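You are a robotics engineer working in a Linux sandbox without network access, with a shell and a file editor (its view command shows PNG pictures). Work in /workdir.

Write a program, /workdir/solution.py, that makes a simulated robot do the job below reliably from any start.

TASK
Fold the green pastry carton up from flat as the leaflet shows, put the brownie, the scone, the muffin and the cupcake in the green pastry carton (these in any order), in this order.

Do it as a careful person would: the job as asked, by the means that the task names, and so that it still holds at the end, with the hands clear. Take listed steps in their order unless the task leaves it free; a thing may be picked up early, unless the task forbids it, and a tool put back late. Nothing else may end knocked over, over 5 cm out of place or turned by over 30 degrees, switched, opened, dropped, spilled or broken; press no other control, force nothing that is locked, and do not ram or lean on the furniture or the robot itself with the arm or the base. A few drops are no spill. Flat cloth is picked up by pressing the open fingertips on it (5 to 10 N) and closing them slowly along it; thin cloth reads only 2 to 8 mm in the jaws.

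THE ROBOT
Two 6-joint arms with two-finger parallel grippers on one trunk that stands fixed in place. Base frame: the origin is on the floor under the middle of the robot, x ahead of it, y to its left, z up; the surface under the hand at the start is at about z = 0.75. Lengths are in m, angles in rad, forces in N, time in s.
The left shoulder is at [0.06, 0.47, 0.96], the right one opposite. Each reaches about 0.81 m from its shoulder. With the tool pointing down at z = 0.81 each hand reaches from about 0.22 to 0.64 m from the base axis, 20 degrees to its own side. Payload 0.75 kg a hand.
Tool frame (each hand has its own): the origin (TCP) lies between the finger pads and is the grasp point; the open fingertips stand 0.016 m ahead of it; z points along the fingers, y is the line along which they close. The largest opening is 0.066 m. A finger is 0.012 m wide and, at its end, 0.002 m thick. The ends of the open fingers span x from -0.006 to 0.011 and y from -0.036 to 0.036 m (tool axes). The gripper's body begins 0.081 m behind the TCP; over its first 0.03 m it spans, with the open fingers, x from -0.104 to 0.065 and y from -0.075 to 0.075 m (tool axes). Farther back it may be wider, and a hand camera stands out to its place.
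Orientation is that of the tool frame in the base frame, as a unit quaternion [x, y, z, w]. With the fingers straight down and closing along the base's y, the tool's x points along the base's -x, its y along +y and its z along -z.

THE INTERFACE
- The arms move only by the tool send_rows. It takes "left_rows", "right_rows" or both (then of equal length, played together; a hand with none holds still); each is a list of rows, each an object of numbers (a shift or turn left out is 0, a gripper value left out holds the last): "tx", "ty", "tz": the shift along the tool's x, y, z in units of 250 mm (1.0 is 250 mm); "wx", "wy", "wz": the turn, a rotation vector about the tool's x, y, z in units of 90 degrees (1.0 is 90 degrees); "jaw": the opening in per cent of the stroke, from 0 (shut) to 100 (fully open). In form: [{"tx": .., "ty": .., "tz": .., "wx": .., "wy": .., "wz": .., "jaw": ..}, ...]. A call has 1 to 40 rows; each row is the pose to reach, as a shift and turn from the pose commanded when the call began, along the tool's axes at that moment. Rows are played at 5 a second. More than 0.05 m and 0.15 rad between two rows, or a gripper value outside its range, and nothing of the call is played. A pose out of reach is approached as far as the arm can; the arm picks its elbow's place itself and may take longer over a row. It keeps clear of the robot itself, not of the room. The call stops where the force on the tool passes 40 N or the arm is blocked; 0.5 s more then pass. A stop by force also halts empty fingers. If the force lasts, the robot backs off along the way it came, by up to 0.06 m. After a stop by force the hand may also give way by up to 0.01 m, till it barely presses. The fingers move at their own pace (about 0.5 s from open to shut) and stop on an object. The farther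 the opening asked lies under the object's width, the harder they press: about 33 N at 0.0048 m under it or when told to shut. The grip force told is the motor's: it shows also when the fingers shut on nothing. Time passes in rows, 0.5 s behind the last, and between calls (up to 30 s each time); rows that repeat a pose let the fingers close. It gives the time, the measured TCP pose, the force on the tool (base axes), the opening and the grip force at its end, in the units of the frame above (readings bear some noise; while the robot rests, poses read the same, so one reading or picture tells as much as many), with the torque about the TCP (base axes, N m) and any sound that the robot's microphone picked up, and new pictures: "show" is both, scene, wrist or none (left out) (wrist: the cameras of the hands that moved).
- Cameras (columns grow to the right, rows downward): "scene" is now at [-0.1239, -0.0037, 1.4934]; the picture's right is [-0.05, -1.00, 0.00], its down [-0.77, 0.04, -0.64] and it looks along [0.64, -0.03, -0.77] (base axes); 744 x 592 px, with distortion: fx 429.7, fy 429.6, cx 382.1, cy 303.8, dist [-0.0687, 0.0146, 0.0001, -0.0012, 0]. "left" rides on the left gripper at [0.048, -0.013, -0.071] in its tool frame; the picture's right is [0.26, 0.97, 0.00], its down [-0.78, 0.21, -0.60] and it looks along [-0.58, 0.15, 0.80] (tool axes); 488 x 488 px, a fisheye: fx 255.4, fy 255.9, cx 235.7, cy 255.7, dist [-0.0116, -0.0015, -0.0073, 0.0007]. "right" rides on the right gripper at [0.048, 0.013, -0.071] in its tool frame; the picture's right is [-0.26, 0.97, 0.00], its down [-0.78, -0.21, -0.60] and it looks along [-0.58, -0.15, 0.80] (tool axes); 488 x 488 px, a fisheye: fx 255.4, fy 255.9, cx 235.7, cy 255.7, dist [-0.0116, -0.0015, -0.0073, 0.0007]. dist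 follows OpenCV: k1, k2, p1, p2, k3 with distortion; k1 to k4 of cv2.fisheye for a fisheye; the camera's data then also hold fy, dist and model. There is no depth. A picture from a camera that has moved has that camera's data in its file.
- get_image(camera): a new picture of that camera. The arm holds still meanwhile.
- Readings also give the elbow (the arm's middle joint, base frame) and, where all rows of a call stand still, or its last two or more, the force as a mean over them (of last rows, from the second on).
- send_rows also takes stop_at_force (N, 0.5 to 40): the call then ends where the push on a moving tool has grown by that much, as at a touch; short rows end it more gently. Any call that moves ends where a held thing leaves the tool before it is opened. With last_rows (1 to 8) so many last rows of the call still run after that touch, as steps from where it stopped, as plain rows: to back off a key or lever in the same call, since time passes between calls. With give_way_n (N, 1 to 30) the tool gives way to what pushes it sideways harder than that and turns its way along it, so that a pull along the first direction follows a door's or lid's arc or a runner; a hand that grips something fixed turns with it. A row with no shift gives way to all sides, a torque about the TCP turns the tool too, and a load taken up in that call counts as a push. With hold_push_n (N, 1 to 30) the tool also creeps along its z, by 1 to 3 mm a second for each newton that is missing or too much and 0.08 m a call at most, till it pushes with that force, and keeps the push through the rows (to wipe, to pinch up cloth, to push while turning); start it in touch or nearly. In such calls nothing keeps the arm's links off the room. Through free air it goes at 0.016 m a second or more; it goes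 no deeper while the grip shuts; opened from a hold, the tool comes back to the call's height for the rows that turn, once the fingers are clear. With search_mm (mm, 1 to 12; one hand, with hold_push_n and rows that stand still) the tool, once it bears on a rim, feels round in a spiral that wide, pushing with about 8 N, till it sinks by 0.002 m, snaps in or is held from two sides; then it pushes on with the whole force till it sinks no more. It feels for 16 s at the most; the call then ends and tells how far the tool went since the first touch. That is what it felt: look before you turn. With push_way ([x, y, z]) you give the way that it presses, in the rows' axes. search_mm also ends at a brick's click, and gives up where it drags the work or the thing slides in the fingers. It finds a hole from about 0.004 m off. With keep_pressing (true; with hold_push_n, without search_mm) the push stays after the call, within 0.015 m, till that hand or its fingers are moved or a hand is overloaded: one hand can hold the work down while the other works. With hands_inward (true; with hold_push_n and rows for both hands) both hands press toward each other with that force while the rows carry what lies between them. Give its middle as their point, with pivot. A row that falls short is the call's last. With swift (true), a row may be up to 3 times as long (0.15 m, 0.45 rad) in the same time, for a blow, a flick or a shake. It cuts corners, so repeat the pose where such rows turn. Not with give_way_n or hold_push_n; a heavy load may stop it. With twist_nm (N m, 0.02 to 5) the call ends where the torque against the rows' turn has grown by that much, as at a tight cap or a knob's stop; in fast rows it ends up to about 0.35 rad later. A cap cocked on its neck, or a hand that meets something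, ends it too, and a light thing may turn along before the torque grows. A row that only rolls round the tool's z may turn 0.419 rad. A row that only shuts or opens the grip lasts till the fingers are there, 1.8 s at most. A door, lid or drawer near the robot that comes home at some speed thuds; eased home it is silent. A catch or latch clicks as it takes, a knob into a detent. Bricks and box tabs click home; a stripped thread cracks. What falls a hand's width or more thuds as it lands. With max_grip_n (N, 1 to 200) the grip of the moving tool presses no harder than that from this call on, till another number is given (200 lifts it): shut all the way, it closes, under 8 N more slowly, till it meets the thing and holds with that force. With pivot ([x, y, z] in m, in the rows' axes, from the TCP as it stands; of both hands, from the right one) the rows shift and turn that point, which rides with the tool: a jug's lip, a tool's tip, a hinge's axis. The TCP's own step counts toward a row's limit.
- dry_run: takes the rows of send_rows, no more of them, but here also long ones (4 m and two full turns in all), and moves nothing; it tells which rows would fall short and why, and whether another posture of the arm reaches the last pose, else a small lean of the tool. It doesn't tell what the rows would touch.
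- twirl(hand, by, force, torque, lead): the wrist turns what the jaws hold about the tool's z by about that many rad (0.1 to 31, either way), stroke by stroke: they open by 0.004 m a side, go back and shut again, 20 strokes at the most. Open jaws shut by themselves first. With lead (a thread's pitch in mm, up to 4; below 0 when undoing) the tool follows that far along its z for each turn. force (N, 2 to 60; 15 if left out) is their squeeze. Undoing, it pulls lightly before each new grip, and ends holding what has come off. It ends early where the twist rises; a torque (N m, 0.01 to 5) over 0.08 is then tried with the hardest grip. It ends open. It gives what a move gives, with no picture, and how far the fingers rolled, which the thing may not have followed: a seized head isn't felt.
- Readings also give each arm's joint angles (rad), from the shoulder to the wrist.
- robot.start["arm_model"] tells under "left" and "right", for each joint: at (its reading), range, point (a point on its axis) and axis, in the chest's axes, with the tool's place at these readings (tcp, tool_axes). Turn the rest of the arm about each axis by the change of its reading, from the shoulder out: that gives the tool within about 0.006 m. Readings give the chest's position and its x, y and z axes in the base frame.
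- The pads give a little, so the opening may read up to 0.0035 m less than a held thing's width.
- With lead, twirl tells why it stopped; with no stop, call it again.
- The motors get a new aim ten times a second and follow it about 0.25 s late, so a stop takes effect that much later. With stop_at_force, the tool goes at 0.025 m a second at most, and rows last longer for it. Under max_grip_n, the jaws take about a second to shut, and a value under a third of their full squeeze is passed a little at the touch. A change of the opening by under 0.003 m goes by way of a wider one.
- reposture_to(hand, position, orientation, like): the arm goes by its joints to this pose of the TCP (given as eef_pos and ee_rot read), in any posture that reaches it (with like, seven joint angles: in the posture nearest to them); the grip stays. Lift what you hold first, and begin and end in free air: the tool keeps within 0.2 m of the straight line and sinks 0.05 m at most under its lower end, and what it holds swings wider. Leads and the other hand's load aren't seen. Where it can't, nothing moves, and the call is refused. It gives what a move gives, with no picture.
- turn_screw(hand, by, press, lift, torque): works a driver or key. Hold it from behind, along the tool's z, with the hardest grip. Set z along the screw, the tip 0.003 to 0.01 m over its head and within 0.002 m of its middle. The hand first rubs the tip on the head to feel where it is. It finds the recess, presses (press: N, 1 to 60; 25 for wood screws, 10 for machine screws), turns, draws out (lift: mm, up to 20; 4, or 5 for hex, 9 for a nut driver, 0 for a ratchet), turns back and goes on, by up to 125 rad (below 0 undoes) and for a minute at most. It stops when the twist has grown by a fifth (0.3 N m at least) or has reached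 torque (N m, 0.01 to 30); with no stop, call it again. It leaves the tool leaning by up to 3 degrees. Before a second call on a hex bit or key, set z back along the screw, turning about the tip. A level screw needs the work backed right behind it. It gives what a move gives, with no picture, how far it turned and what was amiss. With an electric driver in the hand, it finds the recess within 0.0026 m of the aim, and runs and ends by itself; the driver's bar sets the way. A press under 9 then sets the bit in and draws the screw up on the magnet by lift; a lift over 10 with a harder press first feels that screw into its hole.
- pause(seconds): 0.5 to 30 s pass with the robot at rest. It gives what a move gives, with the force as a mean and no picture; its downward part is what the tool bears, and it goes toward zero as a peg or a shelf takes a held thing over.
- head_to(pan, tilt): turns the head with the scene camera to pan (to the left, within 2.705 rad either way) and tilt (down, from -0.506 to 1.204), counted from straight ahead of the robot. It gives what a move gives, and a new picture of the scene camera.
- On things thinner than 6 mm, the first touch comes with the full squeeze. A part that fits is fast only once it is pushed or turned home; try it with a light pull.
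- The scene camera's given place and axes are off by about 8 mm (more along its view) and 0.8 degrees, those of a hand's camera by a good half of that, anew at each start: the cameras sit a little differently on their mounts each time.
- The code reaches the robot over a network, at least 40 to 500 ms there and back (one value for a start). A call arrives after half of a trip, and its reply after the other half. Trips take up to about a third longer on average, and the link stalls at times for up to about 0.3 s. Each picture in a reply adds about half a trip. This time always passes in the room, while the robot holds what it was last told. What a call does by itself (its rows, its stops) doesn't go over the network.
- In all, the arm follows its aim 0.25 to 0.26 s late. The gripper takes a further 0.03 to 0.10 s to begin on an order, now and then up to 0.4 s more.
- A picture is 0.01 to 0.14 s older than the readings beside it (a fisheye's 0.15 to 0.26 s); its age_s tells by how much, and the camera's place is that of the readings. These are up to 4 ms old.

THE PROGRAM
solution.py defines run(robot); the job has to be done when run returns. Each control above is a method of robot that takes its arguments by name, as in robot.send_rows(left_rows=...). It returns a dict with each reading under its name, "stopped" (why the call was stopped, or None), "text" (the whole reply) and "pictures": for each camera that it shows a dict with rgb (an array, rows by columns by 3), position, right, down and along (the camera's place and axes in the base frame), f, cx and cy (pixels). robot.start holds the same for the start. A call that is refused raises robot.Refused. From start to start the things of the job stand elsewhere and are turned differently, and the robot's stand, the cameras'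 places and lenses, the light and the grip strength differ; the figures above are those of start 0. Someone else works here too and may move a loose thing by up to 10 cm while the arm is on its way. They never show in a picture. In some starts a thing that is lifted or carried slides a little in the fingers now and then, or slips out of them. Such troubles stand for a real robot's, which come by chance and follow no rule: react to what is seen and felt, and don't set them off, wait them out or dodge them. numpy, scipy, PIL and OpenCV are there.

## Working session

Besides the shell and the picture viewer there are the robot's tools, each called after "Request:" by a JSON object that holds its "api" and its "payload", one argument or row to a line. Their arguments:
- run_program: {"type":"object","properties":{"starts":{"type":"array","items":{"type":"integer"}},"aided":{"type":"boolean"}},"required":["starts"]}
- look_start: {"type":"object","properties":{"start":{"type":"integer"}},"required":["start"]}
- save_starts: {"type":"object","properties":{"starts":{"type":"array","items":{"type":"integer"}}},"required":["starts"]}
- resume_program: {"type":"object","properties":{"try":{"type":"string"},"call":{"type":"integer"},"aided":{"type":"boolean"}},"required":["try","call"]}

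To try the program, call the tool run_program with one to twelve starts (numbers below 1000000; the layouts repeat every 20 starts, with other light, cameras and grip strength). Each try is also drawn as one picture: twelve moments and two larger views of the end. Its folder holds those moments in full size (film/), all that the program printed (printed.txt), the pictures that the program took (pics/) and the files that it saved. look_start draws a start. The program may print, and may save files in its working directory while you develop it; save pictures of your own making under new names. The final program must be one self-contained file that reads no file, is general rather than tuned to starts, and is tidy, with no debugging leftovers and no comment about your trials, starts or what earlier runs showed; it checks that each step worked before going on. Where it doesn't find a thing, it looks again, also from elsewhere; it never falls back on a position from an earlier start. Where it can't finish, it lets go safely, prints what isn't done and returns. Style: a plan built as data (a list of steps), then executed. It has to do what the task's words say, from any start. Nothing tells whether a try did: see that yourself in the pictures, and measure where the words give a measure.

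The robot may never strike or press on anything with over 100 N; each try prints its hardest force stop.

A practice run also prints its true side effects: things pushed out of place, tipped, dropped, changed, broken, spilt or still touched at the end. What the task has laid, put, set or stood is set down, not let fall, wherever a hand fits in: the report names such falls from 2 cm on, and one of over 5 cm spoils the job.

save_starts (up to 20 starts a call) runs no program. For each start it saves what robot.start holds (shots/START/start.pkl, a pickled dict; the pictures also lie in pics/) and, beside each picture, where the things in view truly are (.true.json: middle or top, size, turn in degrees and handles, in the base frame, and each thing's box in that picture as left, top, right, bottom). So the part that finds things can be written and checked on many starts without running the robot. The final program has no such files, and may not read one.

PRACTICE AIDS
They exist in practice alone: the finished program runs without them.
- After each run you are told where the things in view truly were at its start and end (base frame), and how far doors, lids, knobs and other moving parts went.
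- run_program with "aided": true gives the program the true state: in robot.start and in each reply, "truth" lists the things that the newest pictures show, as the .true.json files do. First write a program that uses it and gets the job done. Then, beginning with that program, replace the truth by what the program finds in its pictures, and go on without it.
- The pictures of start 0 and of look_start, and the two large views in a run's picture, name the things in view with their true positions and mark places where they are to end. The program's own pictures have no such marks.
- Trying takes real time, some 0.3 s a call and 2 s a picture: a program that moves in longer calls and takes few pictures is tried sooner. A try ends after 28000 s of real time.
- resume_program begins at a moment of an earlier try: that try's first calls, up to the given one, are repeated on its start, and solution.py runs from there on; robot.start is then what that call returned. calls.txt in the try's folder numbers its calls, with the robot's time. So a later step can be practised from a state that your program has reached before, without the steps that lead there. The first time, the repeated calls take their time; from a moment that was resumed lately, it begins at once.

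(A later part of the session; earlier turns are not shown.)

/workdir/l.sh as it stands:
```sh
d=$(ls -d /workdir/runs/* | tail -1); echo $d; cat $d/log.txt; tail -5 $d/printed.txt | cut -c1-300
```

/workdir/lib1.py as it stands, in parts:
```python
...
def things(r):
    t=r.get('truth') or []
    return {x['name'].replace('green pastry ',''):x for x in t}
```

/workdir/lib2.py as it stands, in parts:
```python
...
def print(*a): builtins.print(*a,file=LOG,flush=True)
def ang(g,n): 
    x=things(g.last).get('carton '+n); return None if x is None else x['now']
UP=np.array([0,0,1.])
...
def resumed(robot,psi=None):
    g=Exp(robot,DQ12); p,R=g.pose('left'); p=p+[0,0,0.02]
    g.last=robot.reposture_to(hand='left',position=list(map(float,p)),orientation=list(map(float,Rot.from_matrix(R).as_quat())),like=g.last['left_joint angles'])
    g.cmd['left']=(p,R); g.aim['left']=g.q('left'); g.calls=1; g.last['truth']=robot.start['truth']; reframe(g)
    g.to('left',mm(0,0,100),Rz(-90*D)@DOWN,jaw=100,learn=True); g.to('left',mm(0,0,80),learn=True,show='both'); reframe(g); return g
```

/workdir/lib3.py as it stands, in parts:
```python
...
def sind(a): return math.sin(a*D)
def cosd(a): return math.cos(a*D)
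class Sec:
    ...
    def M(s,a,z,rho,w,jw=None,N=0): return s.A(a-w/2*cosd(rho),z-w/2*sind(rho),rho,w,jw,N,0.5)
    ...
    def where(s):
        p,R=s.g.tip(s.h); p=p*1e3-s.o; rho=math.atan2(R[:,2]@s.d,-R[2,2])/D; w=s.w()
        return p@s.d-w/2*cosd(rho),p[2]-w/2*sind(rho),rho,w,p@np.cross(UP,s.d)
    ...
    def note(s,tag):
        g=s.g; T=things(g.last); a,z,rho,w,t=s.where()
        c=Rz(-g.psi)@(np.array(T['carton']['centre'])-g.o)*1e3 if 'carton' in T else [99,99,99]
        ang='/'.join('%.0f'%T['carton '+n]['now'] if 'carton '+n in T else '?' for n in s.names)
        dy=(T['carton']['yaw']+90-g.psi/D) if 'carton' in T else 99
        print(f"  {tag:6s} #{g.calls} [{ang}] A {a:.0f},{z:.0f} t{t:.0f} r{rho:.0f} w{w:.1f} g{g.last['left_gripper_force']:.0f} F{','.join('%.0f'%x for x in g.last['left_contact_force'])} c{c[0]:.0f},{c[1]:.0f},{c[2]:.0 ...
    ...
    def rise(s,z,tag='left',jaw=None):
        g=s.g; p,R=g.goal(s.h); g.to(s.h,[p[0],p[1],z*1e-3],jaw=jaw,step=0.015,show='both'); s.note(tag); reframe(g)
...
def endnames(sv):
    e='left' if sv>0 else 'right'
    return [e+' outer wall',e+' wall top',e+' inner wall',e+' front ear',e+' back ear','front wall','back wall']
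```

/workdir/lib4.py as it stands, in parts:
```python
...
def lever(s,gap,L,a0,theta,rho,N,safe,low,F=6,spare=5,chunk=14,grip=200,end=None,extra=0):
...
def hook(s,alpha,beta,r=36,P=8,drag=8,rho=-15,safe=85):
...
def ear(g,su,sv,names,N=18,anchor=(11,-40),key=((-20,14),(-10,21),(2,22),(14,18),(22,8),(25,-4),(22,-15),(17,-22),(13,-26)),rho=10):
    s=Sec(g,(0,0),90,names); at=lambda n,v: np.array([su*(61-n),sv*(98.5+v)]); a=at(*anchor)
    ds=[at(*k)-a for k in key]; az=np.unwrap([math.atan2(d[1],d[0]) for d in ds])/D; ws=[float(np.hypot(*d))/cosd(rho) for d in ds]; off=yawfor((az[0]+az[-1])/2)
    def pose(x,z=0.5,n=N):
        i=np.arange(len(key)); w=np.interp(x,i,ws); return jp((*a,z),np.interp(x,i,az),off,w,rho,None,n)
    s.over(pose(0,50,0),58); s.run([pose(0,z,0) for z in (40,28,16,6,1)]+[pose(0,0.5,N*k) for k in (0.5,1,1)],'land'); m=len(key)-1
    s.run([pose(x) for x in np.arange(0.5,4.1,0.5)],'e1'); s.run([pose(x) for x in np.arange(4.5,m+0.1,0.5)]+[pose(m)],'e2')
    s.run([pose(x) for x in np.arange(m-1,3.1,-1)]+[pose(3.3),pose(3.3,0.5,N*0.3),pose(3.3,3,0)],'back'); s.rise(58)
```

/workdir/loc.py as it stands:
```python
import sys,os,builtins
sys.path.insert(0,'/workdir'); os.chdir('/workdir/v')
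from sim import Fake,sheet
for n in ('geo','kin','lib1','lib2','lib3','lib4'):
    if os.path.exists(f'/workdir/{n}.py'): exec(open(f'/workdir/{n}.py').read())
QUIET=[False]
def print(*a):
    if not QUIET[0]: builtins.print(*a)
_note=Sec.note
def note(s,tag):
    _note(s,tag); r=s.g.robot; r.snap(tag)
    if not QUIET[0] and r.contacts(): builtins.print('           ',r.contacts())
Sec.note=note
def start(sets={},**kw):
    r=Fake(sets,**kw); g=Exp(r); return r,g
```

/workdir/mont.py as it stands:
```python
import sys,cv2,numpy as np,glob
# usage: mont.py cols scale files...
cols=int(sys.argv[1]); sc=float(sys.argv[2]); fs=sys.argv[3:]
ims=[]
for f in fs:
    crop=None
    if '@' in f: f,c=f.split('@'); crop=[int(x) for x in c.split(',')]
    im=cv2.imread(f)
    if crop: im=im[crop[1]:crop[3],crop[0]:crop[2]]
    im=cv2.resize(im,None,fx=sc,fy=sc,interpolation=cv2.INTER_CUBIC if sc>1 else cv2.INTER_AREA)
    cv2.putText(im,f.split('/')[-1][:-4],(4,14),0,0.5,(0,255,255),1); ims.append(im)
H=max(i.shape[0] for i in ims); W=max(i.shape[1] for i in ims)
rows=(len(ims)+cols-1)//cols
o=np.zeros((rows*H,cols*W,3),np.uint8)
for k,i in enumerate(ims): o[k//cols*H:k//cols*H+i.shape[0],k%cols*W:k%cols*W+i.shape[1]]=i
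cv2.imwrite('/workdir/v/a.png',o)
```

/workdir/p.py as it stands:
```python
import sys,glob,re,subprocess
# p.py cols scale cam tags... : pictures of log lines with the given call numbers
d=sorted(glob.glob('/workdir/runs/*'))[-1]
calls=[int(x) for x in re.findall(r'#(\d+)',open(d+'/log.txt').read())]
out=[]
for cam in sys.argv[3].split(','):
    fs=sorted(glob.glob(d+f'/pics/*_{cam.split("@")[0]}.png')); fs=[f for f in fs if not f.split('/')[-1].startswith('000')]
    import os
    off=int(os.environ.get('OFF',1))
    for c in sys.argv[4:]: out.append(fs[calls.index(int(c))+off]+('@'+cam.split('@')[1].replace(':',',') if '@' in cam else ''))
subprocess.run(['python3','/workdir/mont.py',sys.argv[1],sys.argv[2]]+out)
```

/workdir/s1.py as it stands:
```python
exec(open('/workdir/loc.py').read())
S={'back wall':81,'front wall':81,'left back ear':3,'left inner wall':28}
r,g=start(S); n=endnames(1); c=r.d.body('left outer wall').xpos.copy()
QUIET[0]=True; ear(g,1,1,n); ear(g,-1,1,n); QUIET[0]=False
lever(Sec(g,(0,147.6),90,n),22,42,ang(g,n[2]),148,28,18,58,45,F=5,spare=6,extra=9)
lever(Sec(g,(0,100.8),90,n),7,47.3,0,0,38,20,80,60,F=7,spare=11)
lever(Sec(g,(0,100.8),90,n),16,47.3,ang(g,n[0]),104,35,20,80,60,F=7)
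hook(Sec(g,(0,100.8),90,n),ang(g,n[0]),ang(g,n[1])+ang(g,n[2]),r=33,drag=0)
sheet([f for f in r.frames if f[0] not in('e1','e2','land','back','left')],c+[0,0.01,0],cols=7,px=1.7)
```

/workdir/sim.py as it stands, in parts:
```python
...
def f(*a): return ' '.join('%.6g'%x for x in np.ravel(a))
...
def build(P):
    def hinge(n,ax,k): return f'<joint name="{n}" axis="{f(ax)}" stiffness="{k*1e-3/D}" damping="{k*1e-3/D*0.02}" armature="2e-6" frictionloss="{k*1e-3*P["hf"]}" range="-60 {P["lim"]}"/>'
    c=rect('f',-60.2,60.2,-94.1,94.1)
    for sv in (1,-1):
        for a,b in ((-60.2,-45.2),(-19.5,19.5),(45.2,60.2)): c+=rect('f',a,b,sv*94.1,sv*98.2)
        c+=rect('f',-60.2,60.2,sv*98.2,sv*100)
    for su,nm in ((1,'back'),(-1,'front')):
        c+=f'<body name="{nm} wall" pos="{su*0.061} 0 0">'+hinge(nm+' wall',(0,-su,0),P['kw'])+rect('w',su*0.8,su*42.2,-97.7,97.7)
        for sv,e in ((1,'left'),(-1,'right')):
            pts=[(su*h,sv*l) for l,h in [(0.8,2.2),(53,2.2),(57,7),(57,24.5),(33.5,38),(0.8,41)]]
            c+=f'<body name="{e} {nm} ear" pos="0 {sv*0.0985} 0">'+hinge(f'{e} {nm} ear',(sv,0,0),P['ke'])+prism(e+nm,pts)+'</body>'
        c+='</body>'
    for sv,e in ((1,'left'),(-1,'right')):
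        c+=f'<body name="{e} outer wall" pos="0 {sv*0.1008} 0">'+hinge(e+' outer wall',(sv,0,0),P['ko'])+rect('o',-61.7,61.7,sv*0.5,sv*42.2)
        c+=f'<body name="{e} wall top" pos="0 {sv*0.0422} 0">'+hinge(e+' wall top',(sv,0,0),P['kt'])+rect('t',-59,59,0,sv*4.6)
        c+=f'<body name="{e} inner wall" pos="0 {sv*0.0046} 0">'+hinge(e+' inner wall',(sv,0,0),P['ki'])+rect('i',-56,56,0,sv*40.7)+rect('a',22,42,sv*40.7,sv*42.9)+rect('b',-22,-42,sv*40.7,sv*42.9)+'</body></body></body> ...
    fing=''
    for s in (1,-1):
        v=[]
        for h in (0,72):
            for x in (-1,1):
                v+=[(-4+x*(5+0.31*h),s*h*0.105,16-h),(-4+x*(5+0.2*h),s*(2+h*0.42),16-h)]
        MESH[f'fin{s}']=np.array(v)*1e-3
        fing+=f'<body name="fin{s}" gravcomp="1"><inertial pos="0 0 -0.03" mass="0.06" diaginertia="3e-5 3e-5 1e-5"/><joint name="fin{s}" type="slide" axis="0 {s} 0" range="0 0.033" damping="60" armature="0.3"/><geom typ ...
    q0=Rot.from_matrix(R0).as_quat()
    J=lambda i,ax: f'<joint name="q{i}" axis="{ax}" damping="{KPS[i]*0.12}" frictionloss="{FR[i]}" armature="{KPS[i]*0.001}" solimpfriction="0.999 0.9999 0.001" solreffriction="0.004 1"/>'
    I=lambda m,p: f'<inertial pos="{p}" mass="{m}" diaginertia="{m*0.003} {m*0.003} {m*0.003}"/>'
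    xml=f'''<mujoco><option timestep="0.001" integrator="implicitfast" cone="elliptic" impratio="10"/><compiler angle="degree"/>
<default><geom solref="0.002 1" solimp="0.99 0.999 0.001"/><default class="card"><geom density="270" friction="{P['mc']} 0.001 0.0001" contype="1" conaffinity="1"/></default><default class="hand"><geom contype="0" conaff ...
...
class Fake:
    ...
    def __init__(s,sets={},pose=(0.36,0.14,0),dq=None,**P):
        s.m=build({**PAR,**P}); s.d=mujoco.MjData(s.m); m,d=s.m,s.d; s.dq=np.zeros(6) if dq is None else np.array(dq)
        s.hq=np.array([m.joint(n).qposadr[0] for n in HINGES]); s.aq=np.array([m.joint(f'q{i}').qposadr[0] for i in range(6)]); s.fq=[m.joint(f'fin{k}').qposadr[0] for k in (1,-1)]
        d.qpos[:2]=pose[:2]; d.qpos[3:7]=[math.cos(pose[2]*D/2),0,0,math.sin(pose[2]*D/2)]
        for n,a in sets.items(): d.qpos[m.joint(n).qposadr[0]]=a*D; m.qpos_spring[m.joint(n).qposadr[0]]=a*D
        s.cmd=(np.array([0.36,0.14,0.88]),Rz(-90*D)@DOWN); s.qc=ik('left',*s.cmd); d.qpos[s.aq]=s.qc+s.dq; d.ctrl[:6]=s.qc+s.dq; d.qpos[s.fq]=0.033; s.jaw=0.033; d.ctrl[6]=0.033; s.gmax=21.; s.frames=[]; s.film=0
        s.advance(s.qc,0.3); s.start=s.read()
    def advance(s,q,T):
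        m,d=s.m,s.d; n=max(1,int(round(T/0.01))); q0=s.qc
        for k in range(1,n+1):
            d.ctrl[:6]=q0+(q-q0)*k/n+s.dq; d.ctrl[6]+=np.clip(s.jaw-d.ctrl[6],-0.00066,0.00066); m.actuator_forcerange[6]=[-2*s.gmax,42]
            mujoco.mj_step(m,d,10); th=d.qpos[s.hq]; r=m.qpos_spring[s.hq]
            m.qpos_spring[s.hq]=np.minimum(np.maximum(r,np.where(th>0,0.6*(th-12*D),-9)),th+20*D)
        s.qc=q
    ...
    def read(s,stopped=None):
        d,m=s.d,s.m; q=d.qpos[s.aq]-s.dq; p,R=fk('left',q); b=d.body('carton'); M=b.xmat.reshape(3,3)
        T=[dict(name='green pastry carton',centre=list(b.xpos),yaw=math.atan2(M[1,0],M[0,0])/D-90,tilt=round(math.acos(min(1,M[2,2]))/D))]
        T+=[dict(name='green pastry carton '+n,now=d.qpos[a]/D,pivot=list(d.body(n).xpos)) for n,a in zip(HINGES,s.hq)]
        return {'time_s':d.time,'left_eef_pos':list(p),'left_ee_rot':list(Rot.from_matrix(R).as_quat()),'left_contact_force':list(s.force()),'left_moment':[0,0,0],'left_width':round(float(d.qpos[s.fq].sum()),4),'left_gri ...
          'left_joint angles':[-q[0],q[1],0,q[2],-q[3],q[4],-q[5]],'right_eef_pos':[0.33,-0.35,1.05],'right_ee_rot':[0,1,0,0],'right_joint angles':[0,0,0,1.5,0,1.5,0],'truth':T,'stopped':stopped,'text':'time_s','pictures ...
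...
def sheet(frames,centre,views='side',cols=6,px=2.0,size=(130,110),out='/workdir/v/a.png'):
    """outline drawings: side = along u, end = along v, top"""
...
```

View /workdir/v/a.png

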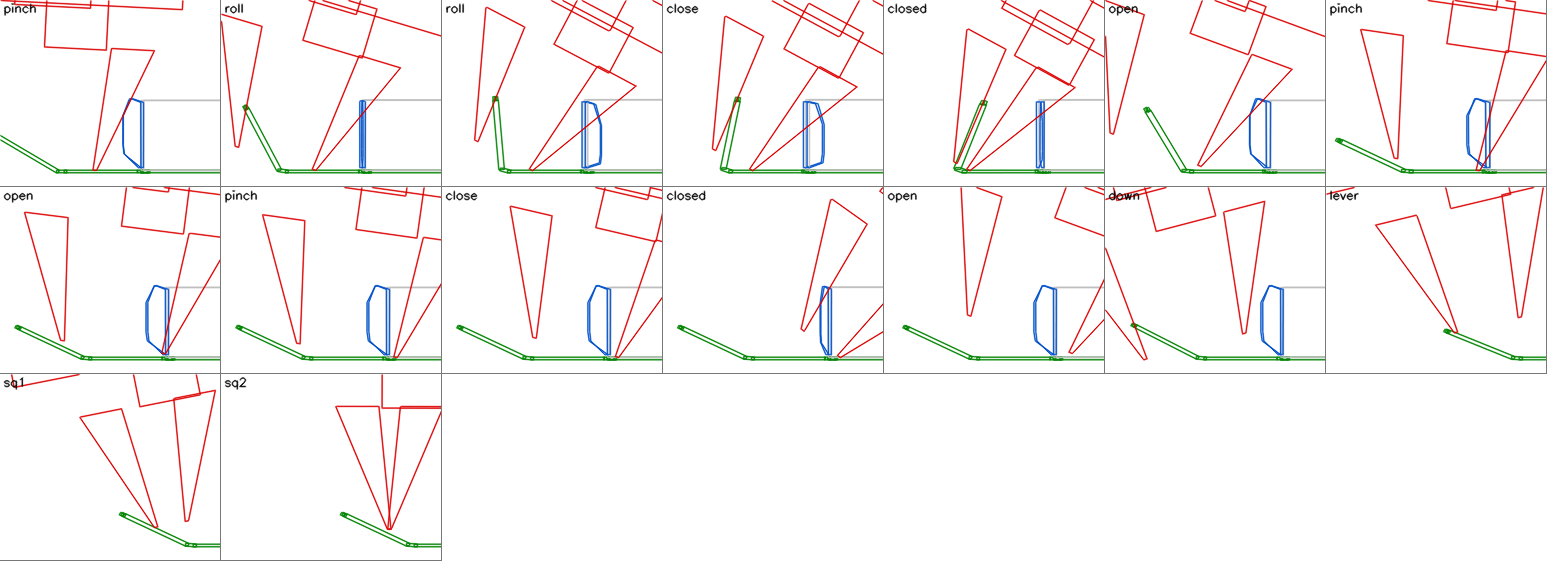

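```bash
cd /workdir; sed -i "s/'left inner wall':28/'left inner wall':30/; s/n),22,42,ang(g,n\[2\]),148,28,18,58,45,F=5,spare=6,extra=9)/n),25,42,ang(g,n[2]),152,33,20,58,45,F=5,spare=6,extra=5)/" s1.py
python3 s1.py 2>&1 | cut -c1-150
```

```text
  pinch  #18 [0/3/39/31/83/81/82] A -24,1 t0 r2 w53.7 g0 F-2,1,25 c0,0,1 y-0
            fin-1|louter=24.7
  roll   #19 [-0/12/61/31/94/81/84] A -24,2 t0 r17 w42.7 g0 F-2,1,23 c0,-0,1 y0
            fin-1|lbackear=0.8 fin-1|louter=22.0 fin1|linner=0.7
  roll   #20 [-0/21/83/45/107/81/89] A -24,2 t0 r30 w28.8 g0 F-1,1,20 c0,-1,1 y0
            fin-1|lbackear=1.7 lfrontear|linner=0.6 fin-1|louter=18.9 fin1|linner=1.2
  close  #21 [-0/23/93/54/109/83/90] A -23,2 t1 r32 w21.0 g0 F-0,1,20 c0,-1,1 y0
            fin-1|lbackear=1.6 lfrontear|linner=0.7 fin-1|louter=18.7 fin1|linner=1.6
  closed #22 [-0/22/95/54/98/84/88] A -21,2 t2 r33 w11.1 g0 F3,3,19 c4,-9,1 y1
            fin-1|lbackear=1.7 lfrontear|linner=0.3 fin-1|louter=16.8 fin1|linner=6.7
  open   #23 [-0/7/52/31/82/81/81] A -23,4 t1 r20 w55.1 g0 F0,0,0 c5,-11,1 y1
  left   #24 [-0/7/52/31/80/81/81] A -23,49 t1 r20 w55.1 g0 F0,0,0 c5,-11,1 y1
  pinch  #29 [0/7/20/31/80/81/81] A 3,2 t-0 r8 w46.8 g0 F1,1,22 c-0,1,1 y0
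            fin-1|louter=22.0
  open   #30 [-0/7/20/31/80/81/81] A -1,4 t1 r7 w58.0 g0 F0,0,0 c-0,-0,1 y-0
  left   #31 [-0/7/20/31/80/81/81] A -2,77 t1 r7 w58.0 g0 F0,0,0 c-0,-0,1 y-0
  pinch  #35 [0/7/20/31/80/81/81] A -6,2 t0 r8 w55.8 g0 F0,2,23 c0,0,1 y-0
            carton|fin-1=22.5
  close  #36 [0/7/20/31/80/81/81] A -6,2 t0 r13 w47.9 g0 F1,2,22 c0,0,1 y-0
            carton|fin-1=21.9
  closed #37 [0/7/20/31/83/81/83] A -8,3 t2 r35 w24.7 g0 F2,1,17 c-0,-0,1 y-0
            carton|fin-1=16.0 fin1|lbackear=2.3
  open   #38 [-0/7/20/31/80/81/81] A -12,4 t1 r20 w61.7 g0 F0,0,0 c-0,-1,1 y-0
  left   #39 [-0/7/20/31/80/81/81] A -12,70 t1 r20 w61.7 g0 F0,0,0 c-0,-1,1 y-0
  down   #43 [0/7/21/31/80/81/81] A 17,15 t1 r-15 w57.7 g0 F-1,3,16 c-0,-3,1 y-0
            fin1|world=15.7
  lever  #44 [-0/7/21/31/80/81/81] A -17,25 t6 r-13 w36.6 g0 F0,0,0 c-3,-64,1 y0
  sq1    #45 [-0/7/20/31/80/81/81] A -13,14 t4 r-11 w16.5 g0 F0,0,-0 c-3,-78,1 y0
  sq2    #46 [-2/2/39/31/80/81/81] A -6,19 t-3 r-0 w9.0 g21 F2,2,12 c2,-75,1 y0
            fin1|linner=24.7 fin-1|linner=28.4
```

View /workdir/v/a.png

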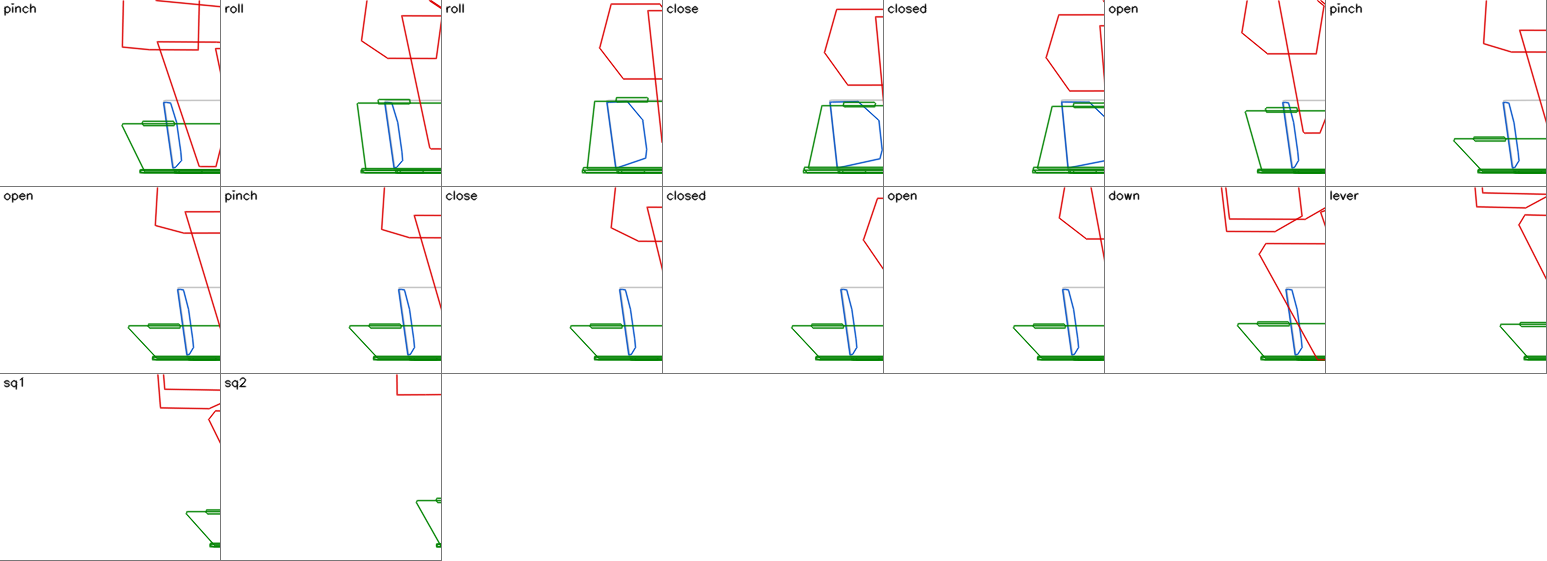

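```bash
cd /workdir; sed -i 's/impratio="10"/impratio="100"/' sim.py; sed -i 's/^QUIET\[0\]=True; //; s/; QUIET\[0\]=False//' s1.py
python3 s1.py 2>&1 | cut -c1-150
```

```text
  land   #3 [0/-0/30/-0/3/81/81] A 53,2 t-65 r9 w65.8 g0 F-1,1,18 c0,-0,1 y-0
            carton|fin-1=18.2
  e1     #4 [0/-0/30/-0/90/81/80] A 56,2 t-41 r10 w49.9 g0 F-1,-0,18 c-0,1,1 y0
            carton|fin-1=18.1 back|fin-1=0.7 fin1|lbackear=0.9
STOP force
Traceback (most recent call last):
  File "/workdir/s1.py", line 4, in <module>
    ear(g,1,1,n); ear(g,-1,1,n)
    ~~~^^^^^^^^^
  File "<string>", line 63, in ear
  File "<string>", line 22, in run
  File "<string>", line 34, in follow
RuntimeError: stopped
```

View /workdir/v/a.png

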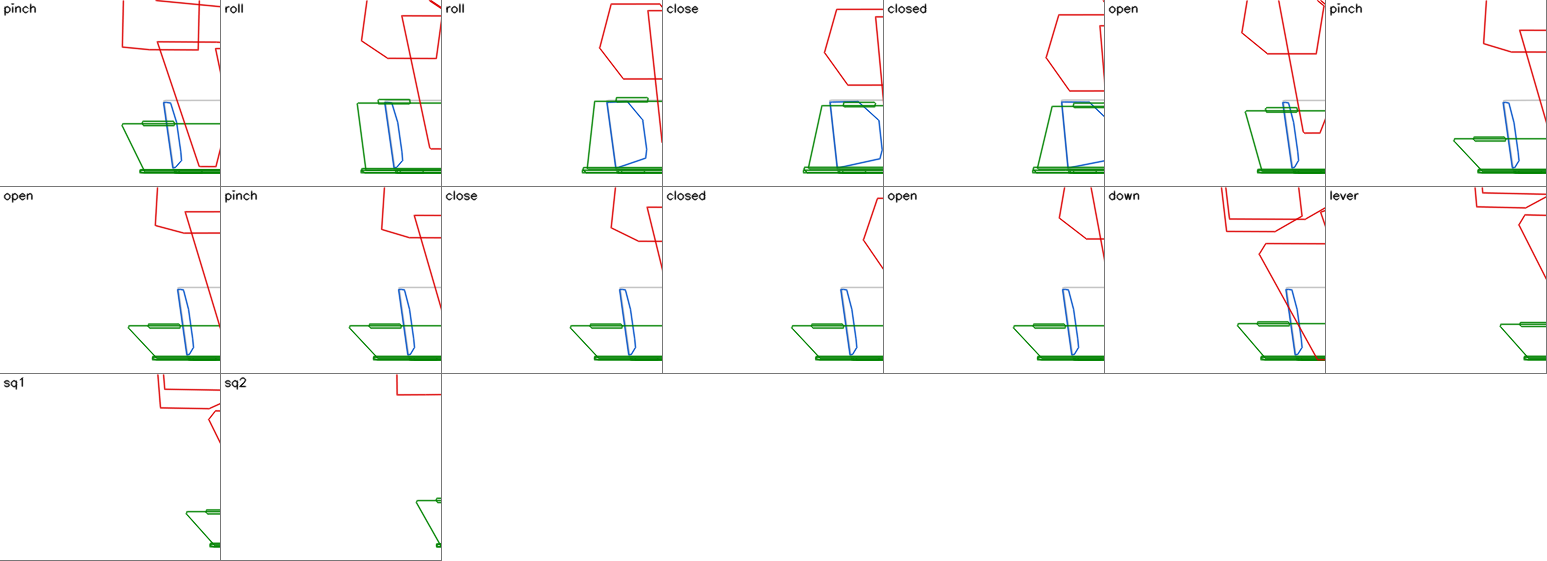

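```bash
cd /workdir; sed -i 's/impratio="100"/impratio="10" noslip_iterations="3"/' sim.py
python3 - <<'E'
s=open('lib4.py').read()
s=s.replace("+[pose(m)],'e2')","+[pose(m)],'e2',max_grip_n=8)")
s+='''
def beta(g,n): return ang(g,n[1])+ang(g,n[2])
def one_end(g,sv,first=0):
    n=endnames(sv); az=90*sv; inner=lambda: Sec(g,(0,sv*147.6),az,n); outer=lambda: Sec(g,(0,sv*100.8),az,n)
    if first<=0:
        for k in range(3):
            print('inner 1')
            if lever(inner(),21,40.7,0,0,38,18,58,7,F=5,chunk=16): break
    if first<=1:
        for su,i in ((1,4),(-1,3)):
            for k in range(2):
                print('ear',su); ear(g,su,sv,n)
                if ang(g,n[i])>70: break
    if first<=2:
        for k in range(3):
            b=beta(g,n); gap=min(32,61-42*cosd(b)); print('inner 2',round(gap)); lever(inner(),gap,42,b,152,33,20,58,45,F=5,spare=6,extra=4)
            if beta(g,n)>76: break
        else: return
    if first<=3:
        for k in range(3):
            print('outer 1')
            if lever(outer(),7,47.3,0,0,38,20,80,60,F=7,spare=11): break
        for k in range(3):
            a=ang(g,n[0]); gap=min(30,61-47.3*cosd(a)); print('outer 2',round(gap)); lever(outer(),gap,47.3,a,100+(gap-15)*0.6,35,20,80,60,F=7)
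            if ang(g,n[0])>52: break
    if ang(g,n[0])<45: return
    print('hook'); s=outer(); hook(s,ang(g,n[0]),beta(g,n),r=33,drag=0); return s
'''
open('lib4.py','w').write(s)
E
cat > s1.py <<'E'
exec(open('/workdir/loc.py').read())
S={'back wall':81,'front wall':81,'left back ear':3}
r,g=start(S); c=r.d.body('left outer wall').xpos.copy()
try: one_end(g,1)
finally: sheet([f for f in r.frames if f[0] not in('e1','e2','land','back','left','pinch')],c+[0,0.01,0],cols=7,px=1.7)
E
python3 s1.py 2>&1 | cut -c1-150 | grep -v '^     '
```

```text
inner 1
  pinch  #4 [0/2/11/-0/3/81/81] A -17,2 t0 r7 w59.3 g5 F-0,1,19 c0,2,1 y-0
  roll   #5 [-0/2/35/-0/3/81/81] A -17,2 t0 r24 w56.7 g5 F-0,1,18 c0,2,1 y-0
  roll   #6 [-0/1/29/0/3/81/81] A -13,3 t1 r38 w45.7 g0 F-0,2,15 c0,-1,1 y0
  open   #7 [-0/0/27/0/3/81/81] A -18,4 t-1 r13 w66.0 g0 F0,0,0 c1,-4,1 y0
  left   #8 [-0/0/27/0/3/81/81] A -19,51 t-1 r13 w66.0 g0 F0,0,0 c1,-4,1 y0
inner 1
STOP force
Traceback (most recent call last):
  File "/workdir/s1.py", line 4, in <module>
    try: one_end(g,1)
  File "<string>", line 72, in one_end
  File "<string>", line 20, in lever
  File "<string>", line 22, in run
  File "<string>", line 34, in follow
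RuntimeError: stopped
```

```bash
cd /workdir; python3 - <<'E'
s=open('lib4.py').read()
s=s.replace("            if lever(inner(),21,40.7,0,0,38,18,58,7,F=5,chunk=16): break","            b=beta(g,n); lever(inner(),21,40.7,b,0,38,18,58,7+42*sind(b),F=5,chunk=16)\n            if beta(g,n)>18: break")
s=s.replace("            if lever(outer(),7,47.3,0,0,38,20,80,60,F=7,spare=11): break","            lever(outer(),7,47.3,ang(g,n[0]),0,38,20,80,60,F=7,spare=11)\n            if ang(g,n[0])>12: break")
open('lib4.py','w').write(s)
E
python3 s1.py 2>&1 | cut -c1-150 | grep -v '^     ' | tail -n +7
```

```text
ear 1
  land   #11 [-0/0/27/0/3/81/81] A 53,2 t-65 r9 w65.6 g0 F-1,1,28 c0,-0,1 y-0
  e1     #12 [0/-0/27/0/87/82/80] A 58,2 t-42 r10 w49.8 g0 F-1,0,19 c-0,0,1 y0
  e2     #13 [1/-0/27/0/141/81/70] A 62,2 t-44 r11 w15.8 g8 F-5,5,27 c1,-1,1 y-1
  back   #14 [0/-0/27/0/82/81/81] A 59,3 t-47 r10 w56.3 g0 F0,0,0 c3,-4,1 y-1
  left   #15 [0/-0/27/0/82/81/81] A 59,53 t-47 r10 w56.3 g0 F0,0,0 c3,-4,1 y-1
ear -1
  land   #18 [0/-0/27/0/82/81/81] A 55,3 t66 r9 w62.9 g0 F-1,1,17 c0,-0,1 y-0
  e1     #19 [0/-0/27/82/81/78/81] A 62,2 t44 r10 w49.7 g0 F-1,2,19 c-1,-0,1 y-0
  e2     #20 [0/-0/27/137/81/71/81] A 65,2 t47 r11 w14.8 g3 F-0,3,19 c-1,-2,1 y1
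  back   #21 [0/-0/27/80/81/80/81] A 60,3 t46 r10 w56.3 g0 F0,0,0 c-1,-4,1 y2
  left   #22 [0/-0/27/80/81/80/81] A 60,53 t46 r10 w56.3 g0 F0,0,0 c-1,-4,1 y2
inner 2 23
  pinch  #26 [-0/0/28/82/82/82/81] A -23,1 t1 r3 w58.1 g5 F0,-0,21 c0,0,1 y-0
  roll   #27 [0/9/54/93/92/84/84] A -22,2 t1 r16 w47.8 g0 F1,0,15 c0,0,1 y-0
  roll   #28 [0/15/77/106/105/89/88] A -20,2 t2 r31 w34.9 g0 F-0,1,18 c-0,0,1 y0
  close  #29 [-0/18/89/108/107/89/89] A -20,2 t2 r32 w24.3 g0 F-1,2,20 c-0,-0,1 y0
  closed #30 [-0/18/126/108/107/88/88] A -18,3 t2 r34 w10.8 g0 F-1,2,20 c-0,-1,1 y0
  open   #31 [0/6/69/81/82/82/82] A -22,5 t-0 r20 w53.5 g0 F-0,0,0 c1,-12,1 y0
  left   #32 [-0/6/69/80/82/82/82] A -23,49 t-1 r20 w53.5 g0 F0,0,0 c1,-12,1 y0
inner 2 32
  close  #36 [0/13/87/87/107/88/85] A -28,2 t-3 r25 w27.5 g0 F2,1,19 c-0,-7,1 y2
  closed #37 [-0/19/116/85/118/89/87] A -26,3 t-4 r33 w12.9 g0 F1,2,18 c-1,-8,1 y2
  open   #38 [-0/6/69/79/83/82/82] A -30,5 t-2 r20 w62.5 g0 F0,0,0 c1,-20,1 y1
  left   #39 [-0/6/69/79/82/82/81] A -30,47 t-2 r20 w62.5 g0 F0,0,0 c1,-20,1 y1
inner 2 32
  close  #43 [0/13/87/88/107/88/85] A -29,2 t-3 r25 w27.5 g0 F2,1,19 c1,-7,1 y2
  closed #44 [-0/20/120/87/119/91/88] A -26,3 t-5 r33 w12.9 g0 F1,2,18 c0,-7,1 y2
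  open   #45 [0/6/69/80/83/82/82] A -30,5 t-2 r20 w62.5 g0 F-0,0,0 c2,-20,1 y1
  left   #46 [-0/6/69/80/82/82/82] A -30,47 t-2 r20 w62.5 g0 F0,0,0 c2,-20,1 y1
```

```bash
cd /workdir; sed -i 's/if beta(g,n)>76: break/if beta(g,n)>73: break/' lib4.py
cat > b.sh <<'E'
cd /workdir && cat geo.py kin.py lib1.py lib2.py lib3.py lib4.py $1 > solution.py && python3 -c "import ast;ast.parse(open('solution.py').read())"
E
cat > e5.py <<'E'
def run(robot):
    g=resumed(robot); s=one_end(g,1)
    if s:
        a,z,rho,w,t=s.where(); s.run([s.M(a+w/2,z-k,0,w,0,N) for k,N in ((1,5),(2,10),(3,15),(4,20),(4,20))],'press')
        s.run([s.M(a+w/2,z,0,w,0),s.M(a+w/2,z,0,16),s.M(a+w/2,z,0,16)],'let'); s.rise(80)
    print('calls',g.calls)
E
sh b.sh e5.py
```

```text
(no output)
```

Request:
{"api": "resume_program", "payload": {
  "try": "runs/025_start12",
  "call": 108,
  "aided": true
}}

```text
start 12: the program crashed; ended at 255 s after 3 calls; force stops 0; side effects: none; picture: runs/026_start12/film.png
truly, at the start (base frame, m): green pastry carton middle [0.384, 0.145, 0.751], turned -85.0 degrees; brownie middle [0.436, -0.225, 0.767], turned -79.0 degrees; green pastry carton inside top [0.388, 0.146, 0.752], turned -85.0 degrees; scone middle [0.347, -0.241, 0.77], turned -69.0 degrees; muffin middle [0.331, -0.153, 0.776], turned -64.0 degrees; cupcake middle [0.419, -0.136, 0.78], turned -74.0 degrees; green pastry carton front wall middle [0.303, 0.138, 0.751], turned to 0.0 degrees (shut 90.0, open 0.0); steel platter middle [0.383, -0.189, 0.755], turned -79.0 degrees; green pastry carton right front ear middle [0.316, 0.014, 0.751], turned to 0.0 degrees (shut 90.0, open 0.0); green pastry carton right outer wall middle [0.396, 0.024, 0.751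], turned to 0.0 degrees (shut 90.0, open 0.0); green pastry carton right wall top middle [0.398, 0.001, 0.751], turned to 0.0 degrees (shut 90.0, open 0.0); green pastry carton back wall middle [0.466, 0.153, 0.751], turned to -0.0 degrees (shut 90.0, open 0.0); green pastry carton right inner wall middle [0.4, -0.022, 0.751], turned to 0.0 degrees (shut 90.0, open 0.0); green pastry carton right back ear middle [0.476, 0.029, 0.751], turned to 0.0 degrees (shut 90.0, open 0.0); green pastry carton left front ear middle [0.292, 0.262, 0.751], turned to 0.0 degrees (shut 90.0, open 0.0); green pastry carton left outer wall middle [0.373, 0.267, 0.751], turned to 0.0 degrees (shut 90.0, open 0.0)
truly, at the end (base frame, m): green pastry carton middle [0.368, 0.142, 0.751], turned -85.0 degrees; brownie middle [0.436, -0.225, 0.767], turned -79.0 degrees; green pastry carton inside top [0.372, 0.143, 0.752], turned -85.0 degrees; scone middle [0.347, -0.241, 0.77], turned -69.0 degrees; muffin middle [0.331, -0.153, 0.776], turned -64.0 degrees; cupcake middle [0.419, -0.136, 0.78], turned -74.0 degrees; green pastry carton front wall middle [0.303, 0.137, 0.772], turned to 78.9 degrees (shut 90.0, open 0.0); green pastry carton back wall middle [0.438, 0.148, 0.77], turned to 65.0 degrees (shut 90.0, open 0.0); green pastry carton left outer wall middle [0.357, 0.264, 0.751], turned to 0.2 degrees (shut 90.0, open 0.0); green pastry carton left front ear middle [0.294, 0.261, 0.77], turned to 3.0 degrees (shut 90.0, open 0.0); green pastry carton right outer wall middle [0.379, 0.021, 0.751], turned to 0.0 degrees (shut 90.0, open 0.0); green pastry carton left back ear middle [0.424, 0.272, 0.77], turned to 4.3 degrees (shut 90.0, open 0.0); green pastry carton right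 front ear middle [0.314, 0.012, 0.77], turned to -0.5 degrees (shut 90.0, open 0.0); green pastry carton right back ear middle [0.448, 0.024, 0.769], turned to -0.7 degrees (shut 90.0, open 0.0); green pastry carton left wall top middle [0.355, 0.287, 0.751], turned to 0.1 degrees (shut 90.0, open 0.0); green pastry carton right wall top middle [0.381, -0.002, 0.751], turned to 0.8 degrees (shut 90.0, open 0.0)
truly, parts that move: green pastry carton front wall turns from 90 (shut) to 0 (open) degrees: 0 at the start, 0 to 143.5 on the way, 78.9 at the end; green pastry carton right front ear turns from 90 (shut) to 0 (open) degrees: 0 at the start, -5.6 to 1.2 on the way, -0.5 at the end; green pastry carton right outer wall turns from 90 (shut) to 0 (open) degrees: 0 at the start, -0.2 to 0.8 on the way, 0 at the end; green pastry carton right wall top turns from 90 (shut) to 0 (open) degrees: 0 at the start, 0 to 1.4 on the way, 0.8 at the end; green pastry carton back wall turns from 90 (shut) to 0 (open) degrees: -0 at the start, -0 to 142.9 on the way, 65 at the end; green pastry carton right inner wall turns from 90 (shut) to 0 (open) degrees: 0 at the start, 0 to 0 on the way, 0 at the end; green pastry carton right back ear turns from 90 (shut) to 0 (open) degrees: 0 at the start, -5.5 to 0 on the way, -0.7 at the end; green pastry carton left front ear turns from 90 (shut) to 0 (open) degrees: 0 at the start, -5.2 to 44.9 on the way, 3 at the end
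Traceback (most recent call last):
  File "solution.py", line 445, in run
    g=resumed(robot); s=one_end(g,1)
                        ~~~~~~~^^^^^
  File "solution.py", line 422, in one_end
    b=beta(g,n); lever(inner(),21,40.7,b,0,38,18,58,7+42*sind(b),F=5,chunk=16)
  File "solution.py", line 416, in beta
    def beta(g,n): return ang(g,n[1])+ang(g,n[2])
                          ~~~~~~~~~~~^~~~~~~~~~~~
TypeError: unsupported operand type(s) for +: 'float' and 'NoneType'
```

```bash
sh /workdir/l.sh
```

```text
/workdir/runs/026_start12
inner 1
    b=beta(g,n); lever(inner(),21,40.7,b,0,38,18,58,7+42*sind(b),F=5,chunk=16)
  File "solution.py", line 416, in beta
    def beta(g,n): return ang(g,n[1])+ang(g,n[2])
                          ~~~~~~~~~~~^~~~~~~~~~~~
TypeError: unsupported operand type(s) for +: 'float' and 'NoneType'
```

```bash
cd /workdir; python3 - <<'E'
s=open('lib2.py').read()
s=s.replace("""def ang(g,n): 
    x=things(g.last).get('carton '+n); return None if x is None else x['now']""","""KNOWN={}
def ang(g,n):
    KNOWN.update({k:x['now'] for k,x in things(g.last).items() if 'now' in x}); return KNOWN.get('carton '+n,0)""")
open('lib2.py','w').write(s)
s=open('lib3.py').read()
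s=s.replace("        g=s.g; T=things(g.last); a,z,rho,w,t=s.where()","        g=s.g; T=things(g.last); a,z,rho,w,t=s.where(); globals()['ang'](g,'')")
open('lib3.py','w').write(s)
s=open('sim.py').read()
s=s.replace("m.qpos_spring[s.hq]=np.minimum(np.maximum(r,np.where(th>0,0.6*(th-12*D),-9)),th+20*D)","s.cap=np.maximum(s.cap,0.6*(th-12*D)); m.qpos_spring[s.hq]=np.minimum(np.maximum(r,np.minimum(s.cap,th-8*D)),np.maximum(th+6*D,0))")
s=s.replace("        s.cmd=(np.array([0.36,0.14,0.88])","        s.cap=m.qpos_spring[s.hq].copy()\n        s.cmd=(np.array([0.36,0.14,0.88])")
open('sim.py','w').write(s)
E
sh b.sh e5.py
```

```text
(no output)
```

Request:
{"api": "resume_program", "payload": {
  "try": "runs/025_start12",
  "call": 108,
  "aided": true
}}

```text
start 12: the program crashed; ended at 324 s after 32 calls; force stops 1, the hardest at 40 N; side effects: pastry carton is still touched; pastry carton back is still touched; picture: runs/027_start12/film.png
truly, at the start (base frame, m): green pastry carton middle [0.384, 0.145, 0.751], turned -85.0 degrees; brownie middle [0.436, -0.225, 0.767], turned -79.0 degrees; green pastry carton inside top [0.388, 0.146, 0.752], turned -85.0 degrees; scone middle [0.347, -0.241, 0.77], turned -69.0 degrees; muffin middle [0.331, -0.153, 0.776], turned -64.0 degrees; cupcake middle [0.419, -0.136, 0.78], turned -74.0 degrees; green pastry carton front wall middle [0.303, 0.138, 0.751], turned to 0.0 degrees (shut 90.0, open 0.0); steel platter middle [0.383, -0.189, 0.755], turned -79.0 degrees; green pastry carton right front ear middle [0.316, 0.014, 0.751], turned to 0.0 degrees (shut 90.0, open 0.0); green pastry carton right outer wall middle [0.396, 0.024, 0.751], turned to 0.0 degrees (shut 90.0, open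 0.0); green pastry carton right wall top middle [0.398, 0.001, 0.751], turned to 0.0 degrees (shut 90.0, open 0.0); green pastry carton back wall middle [0.466, 0.153, 0.751], turned to -0.0 degrees (shut 90.0, open 0.0); green pastry carton right inner wall middle [0.4, -0.022, 0.751], turned to 0.0 degrees (shut 90.0, open 0.0); green pastry carton right back ear middle [0.476, 0.029, 0.751], turned to 0.0 degrees (shut 90.0, open 0.0); green pastry carton left front ear middle [0.292, 0.262, 0.751], turned to 0.0 degrees (shut 90.0, open 0.0); green pastry carton left outer wall middle [0.373, 0.267, 0.751], turned to 0.0 degrees (shut 90.0, open 0.0)
truly, at the end (base frame, m): green pastry carton middle [0.366, 0.132, 0.751], turned -78.0 degrees; brownie middle [0.436, -0.225, 0.767], turned -79.0 degrees; green pastry carton inside top [0.37, 0.133, 0.752], turned -78.0 degrees; scone middle [0.347, -0.241, 0.77], turned -69.0 degrees; muffin middle [0.331, -0.153, 0.776], turned -64.0 degrees; cupcake middle [0.419, -0.136, 0.78], turned -74.0 degrees; green pastry carton left back ear middle [0.413, 0.269, 0.765], turned to 3.1 degrees (shut 90.0, open 0.0); green pastry carton back wall middle [0.441, 0.148, 0.765], turned to 41.7 degrees (shut 90.0, open 0.0); green pastry carton left outer wall middle [0.34, 0.251, 0.751], turned to 0.7 degrees (shut 90.0, open 0.0); green pastry carton left wall top middle [0.336, 0.274, 0.752], turned to 1.0 degrees (shut 90.0, open 0.0); green pastry carton left inner wall middle [0.331, 0.294, 0.761], turned to 25.7 degrees (shut 90.0, open 0.0); green pastry carton left front ear middle [0.273, 0.239, 0.769], turned to 3.8 degrees (shut 90.0, open 0.0); green pastry carton front wall middle [0.297, 0.117, 0.77],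 turned to 63.1 degrees (shut 90.0, open 0.0); open cake box middle [0.578, 0.155, 0.784], turned -94.0 degrees; green pastry carton right back ear middle [0.466, 0.026, 0.764], turned to -0.5 degrees (shut 90.0, open 0.0); green pastry carton right outer wall middle [0.391, 0.013, 0.751], turned to 0.8 degrees (shut 90.0, open 0.0)
truly, parts that move: green pastry carton front wall turns from 90 (shut) to 0 (open) degrees: 0 at the start, 0 to 78.9 on the way, 63.1 at the end; green pastry carton right front ear turns from 90 (shut) to 0 (open) degrees: 0 at the start, -0.5 to 0 on the way, -0.5 at the end; green pastry carton right outer wall turns from 90 (shut) to 0 (open) degrees: 0 at the start, 0 to 0.9 on the way, 0.8 at the end; green pastry carton right wall top turns from 90 (shut) to 0 (open) degrees: 0 at the start, 0 to 0.8 on the way, 0.8 at the end; green pastry carton back wall turns from 90 (shut) to 0 (open) degrees: -0 at the start, -0 to 65 on the way, 41.7 at the end; green pastry carton right inner wall turns from 90 (shut) to 0 (open) degrees: 0 at the start, 0 to 0 on the way, 0 at the end; green pastry carton right back ear turns from 90 (shut) to 0 (open) degrees: 0 at the start, -0.7 to 0 on the way, -0.5 at the end; green pastry carton left front ear turns from 90 (shut) to 0 (open) degrees: 0 at the start, 0 to 4 on the way, 3.8 at the end
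Traceback (most recent call last):
  File "solution.py", line 446, in run
    g=resumed(robot); s=one_end(g,1)
                        ~~~~~~~^^^^^
  File "solution.py", line 428, in one_end
    print('ear',su); ear(g,su,sv,n)
                     ~~~^^^^^^^^^^^
  File "solution.py", line 415, in ear
    s.run([pose(x) for x in np.arange(m-1,3.1,-1)]+[pose(3.3),pose(3.3,0.5,N*0.3),pose(3.3,3,0)],'back'); s.rise(58)
    ~~~~~^^^^^^^^^^^^^^^^^^^^^^^^^^^^^^^^^^^^^^^^^^^^^^^^^^^^^^^^^^^^^^^^^^^^^^^^^^^^^^^^^^^^^^^^^^^^^^^
  File "solution.py", line 228, in run
    r=s.g.follow({s.h:rows},show=show if tag else 'none',**kw)
  File "solution.py", line 155, in follow
    if 'left the tool' not in r['stopped']: raise RuntimeError('stopped')
                                            ^^^^^^^^^^^^^^^^^^^^^^^^^^^^^
RuntimeError: stopped
```

```bash
sh /workdir/l.sh
```

```text
/workdir/runs/027_start12
inner 1
  pinch  #7 [-0/6/6/3/4/79/65] A -20,0 t-0 r7 w60.1 g4 F-2,4,20 c0,1,1 y-0
  roll   #8 [-0/1/-1/3/4/73/65] A -21,2 t0 r21 w52.4 g0 F-1,6,20 c0,1,1 y-0
  open   #9 [-0/1/-1/3/4/73/65] A -21,2 t-0 r4 w66.0 g0 F5,-4,-6 c0,1,1 y-0
  left   #10 [-0/1/-1/3/4/73/65] A -19,54 t1 r4 w66.0 g0 F-1,2,-6 c0,1,1 y-0
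inner 1
  pinch  #14 [-0/6/6/3/4/73/65] A -20,0 t1 r7 w58.9 g5 F-4,3,20 c0,0,1 y-0
  roll   #15 [-0/1/0/3/4/73/65] A -20,1 t2 r22 w51.8 g0 F-0,5,22 c0,0,1 y-0
  open   #16 [-0/1/0/3/4/73/65] A -19,2 t2 r5 w66.0 g0 F3,-4,-5 c0,0,1 y-0
  left   #17 [-0/1/0/3/4/73/65] A -19,54 t0 r4 w66.0 g0 F-2,-0,-7 c0,0,1 y-0
inner 1
  pinch  #21 [-0/7/6/3/4/73/65] A -20,1 t-0 r7 w60.1 g5 F-4,4,21 c0,0,1 y-0
  roll   #22 [-0/6/30/4/4/64/64] A -20,1 t1 r22 w57.3 g3 F-4,11,26 c0,0,1 y-0
  roll   #23 [-0/2/54/4/4/62/60] A -20,1 t1 r35 w53.3 g5 F-0,12,30 c0,0,1 y-0
  open   #25 [-0/1/26/4/4/62/64] A -20,2 t1 r13 w64.5 g0 F4,-4,-5 c0,0,1 y-0
  left   #26 [-0/1/26/4/4/62/64] A -20,48 t1 r12 w64.5 g0 F-1,1,-6 c0,0,1 y-0
ear 1
  land   #29 [1/1/26/4/-1/63/17] A 51,2 t-66 r8 w63.9 g0 F5,-4,21 c-5,-9,1 y7
  e1     #30 [1/1/26/4/3/63/40] A 60,1 t-44 r10 w48.0 g0 F-6,7,21 c-5,-8,1 y7
  e2     #31 [1/1/26/4/3/63/41] A 59,1 t-48 r9 w12.4 g0 F2,-0,22 c-5,-8,1 y7
STOP stopped in row 4 (left hand): the force on the tool passed its limit at 40 N (the readings
    r=s.g.follow({s.h:rows},show=show if tag else 'none',**kw)
  File "solution.py", line 155, in follow
    if 'left the tool' not in r['stopped']: raise RuntimeError('stopped')
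                                            ^^^^^^^^^^^^^^^^^^^^^^^^^^^^^
RuntimeError: stopped
```

```bash
cd /workdir; OFF=1 python3 p.py 3 1.0 scene@200:170:480:400,left 7 22 23
```

```text
(no output)
```

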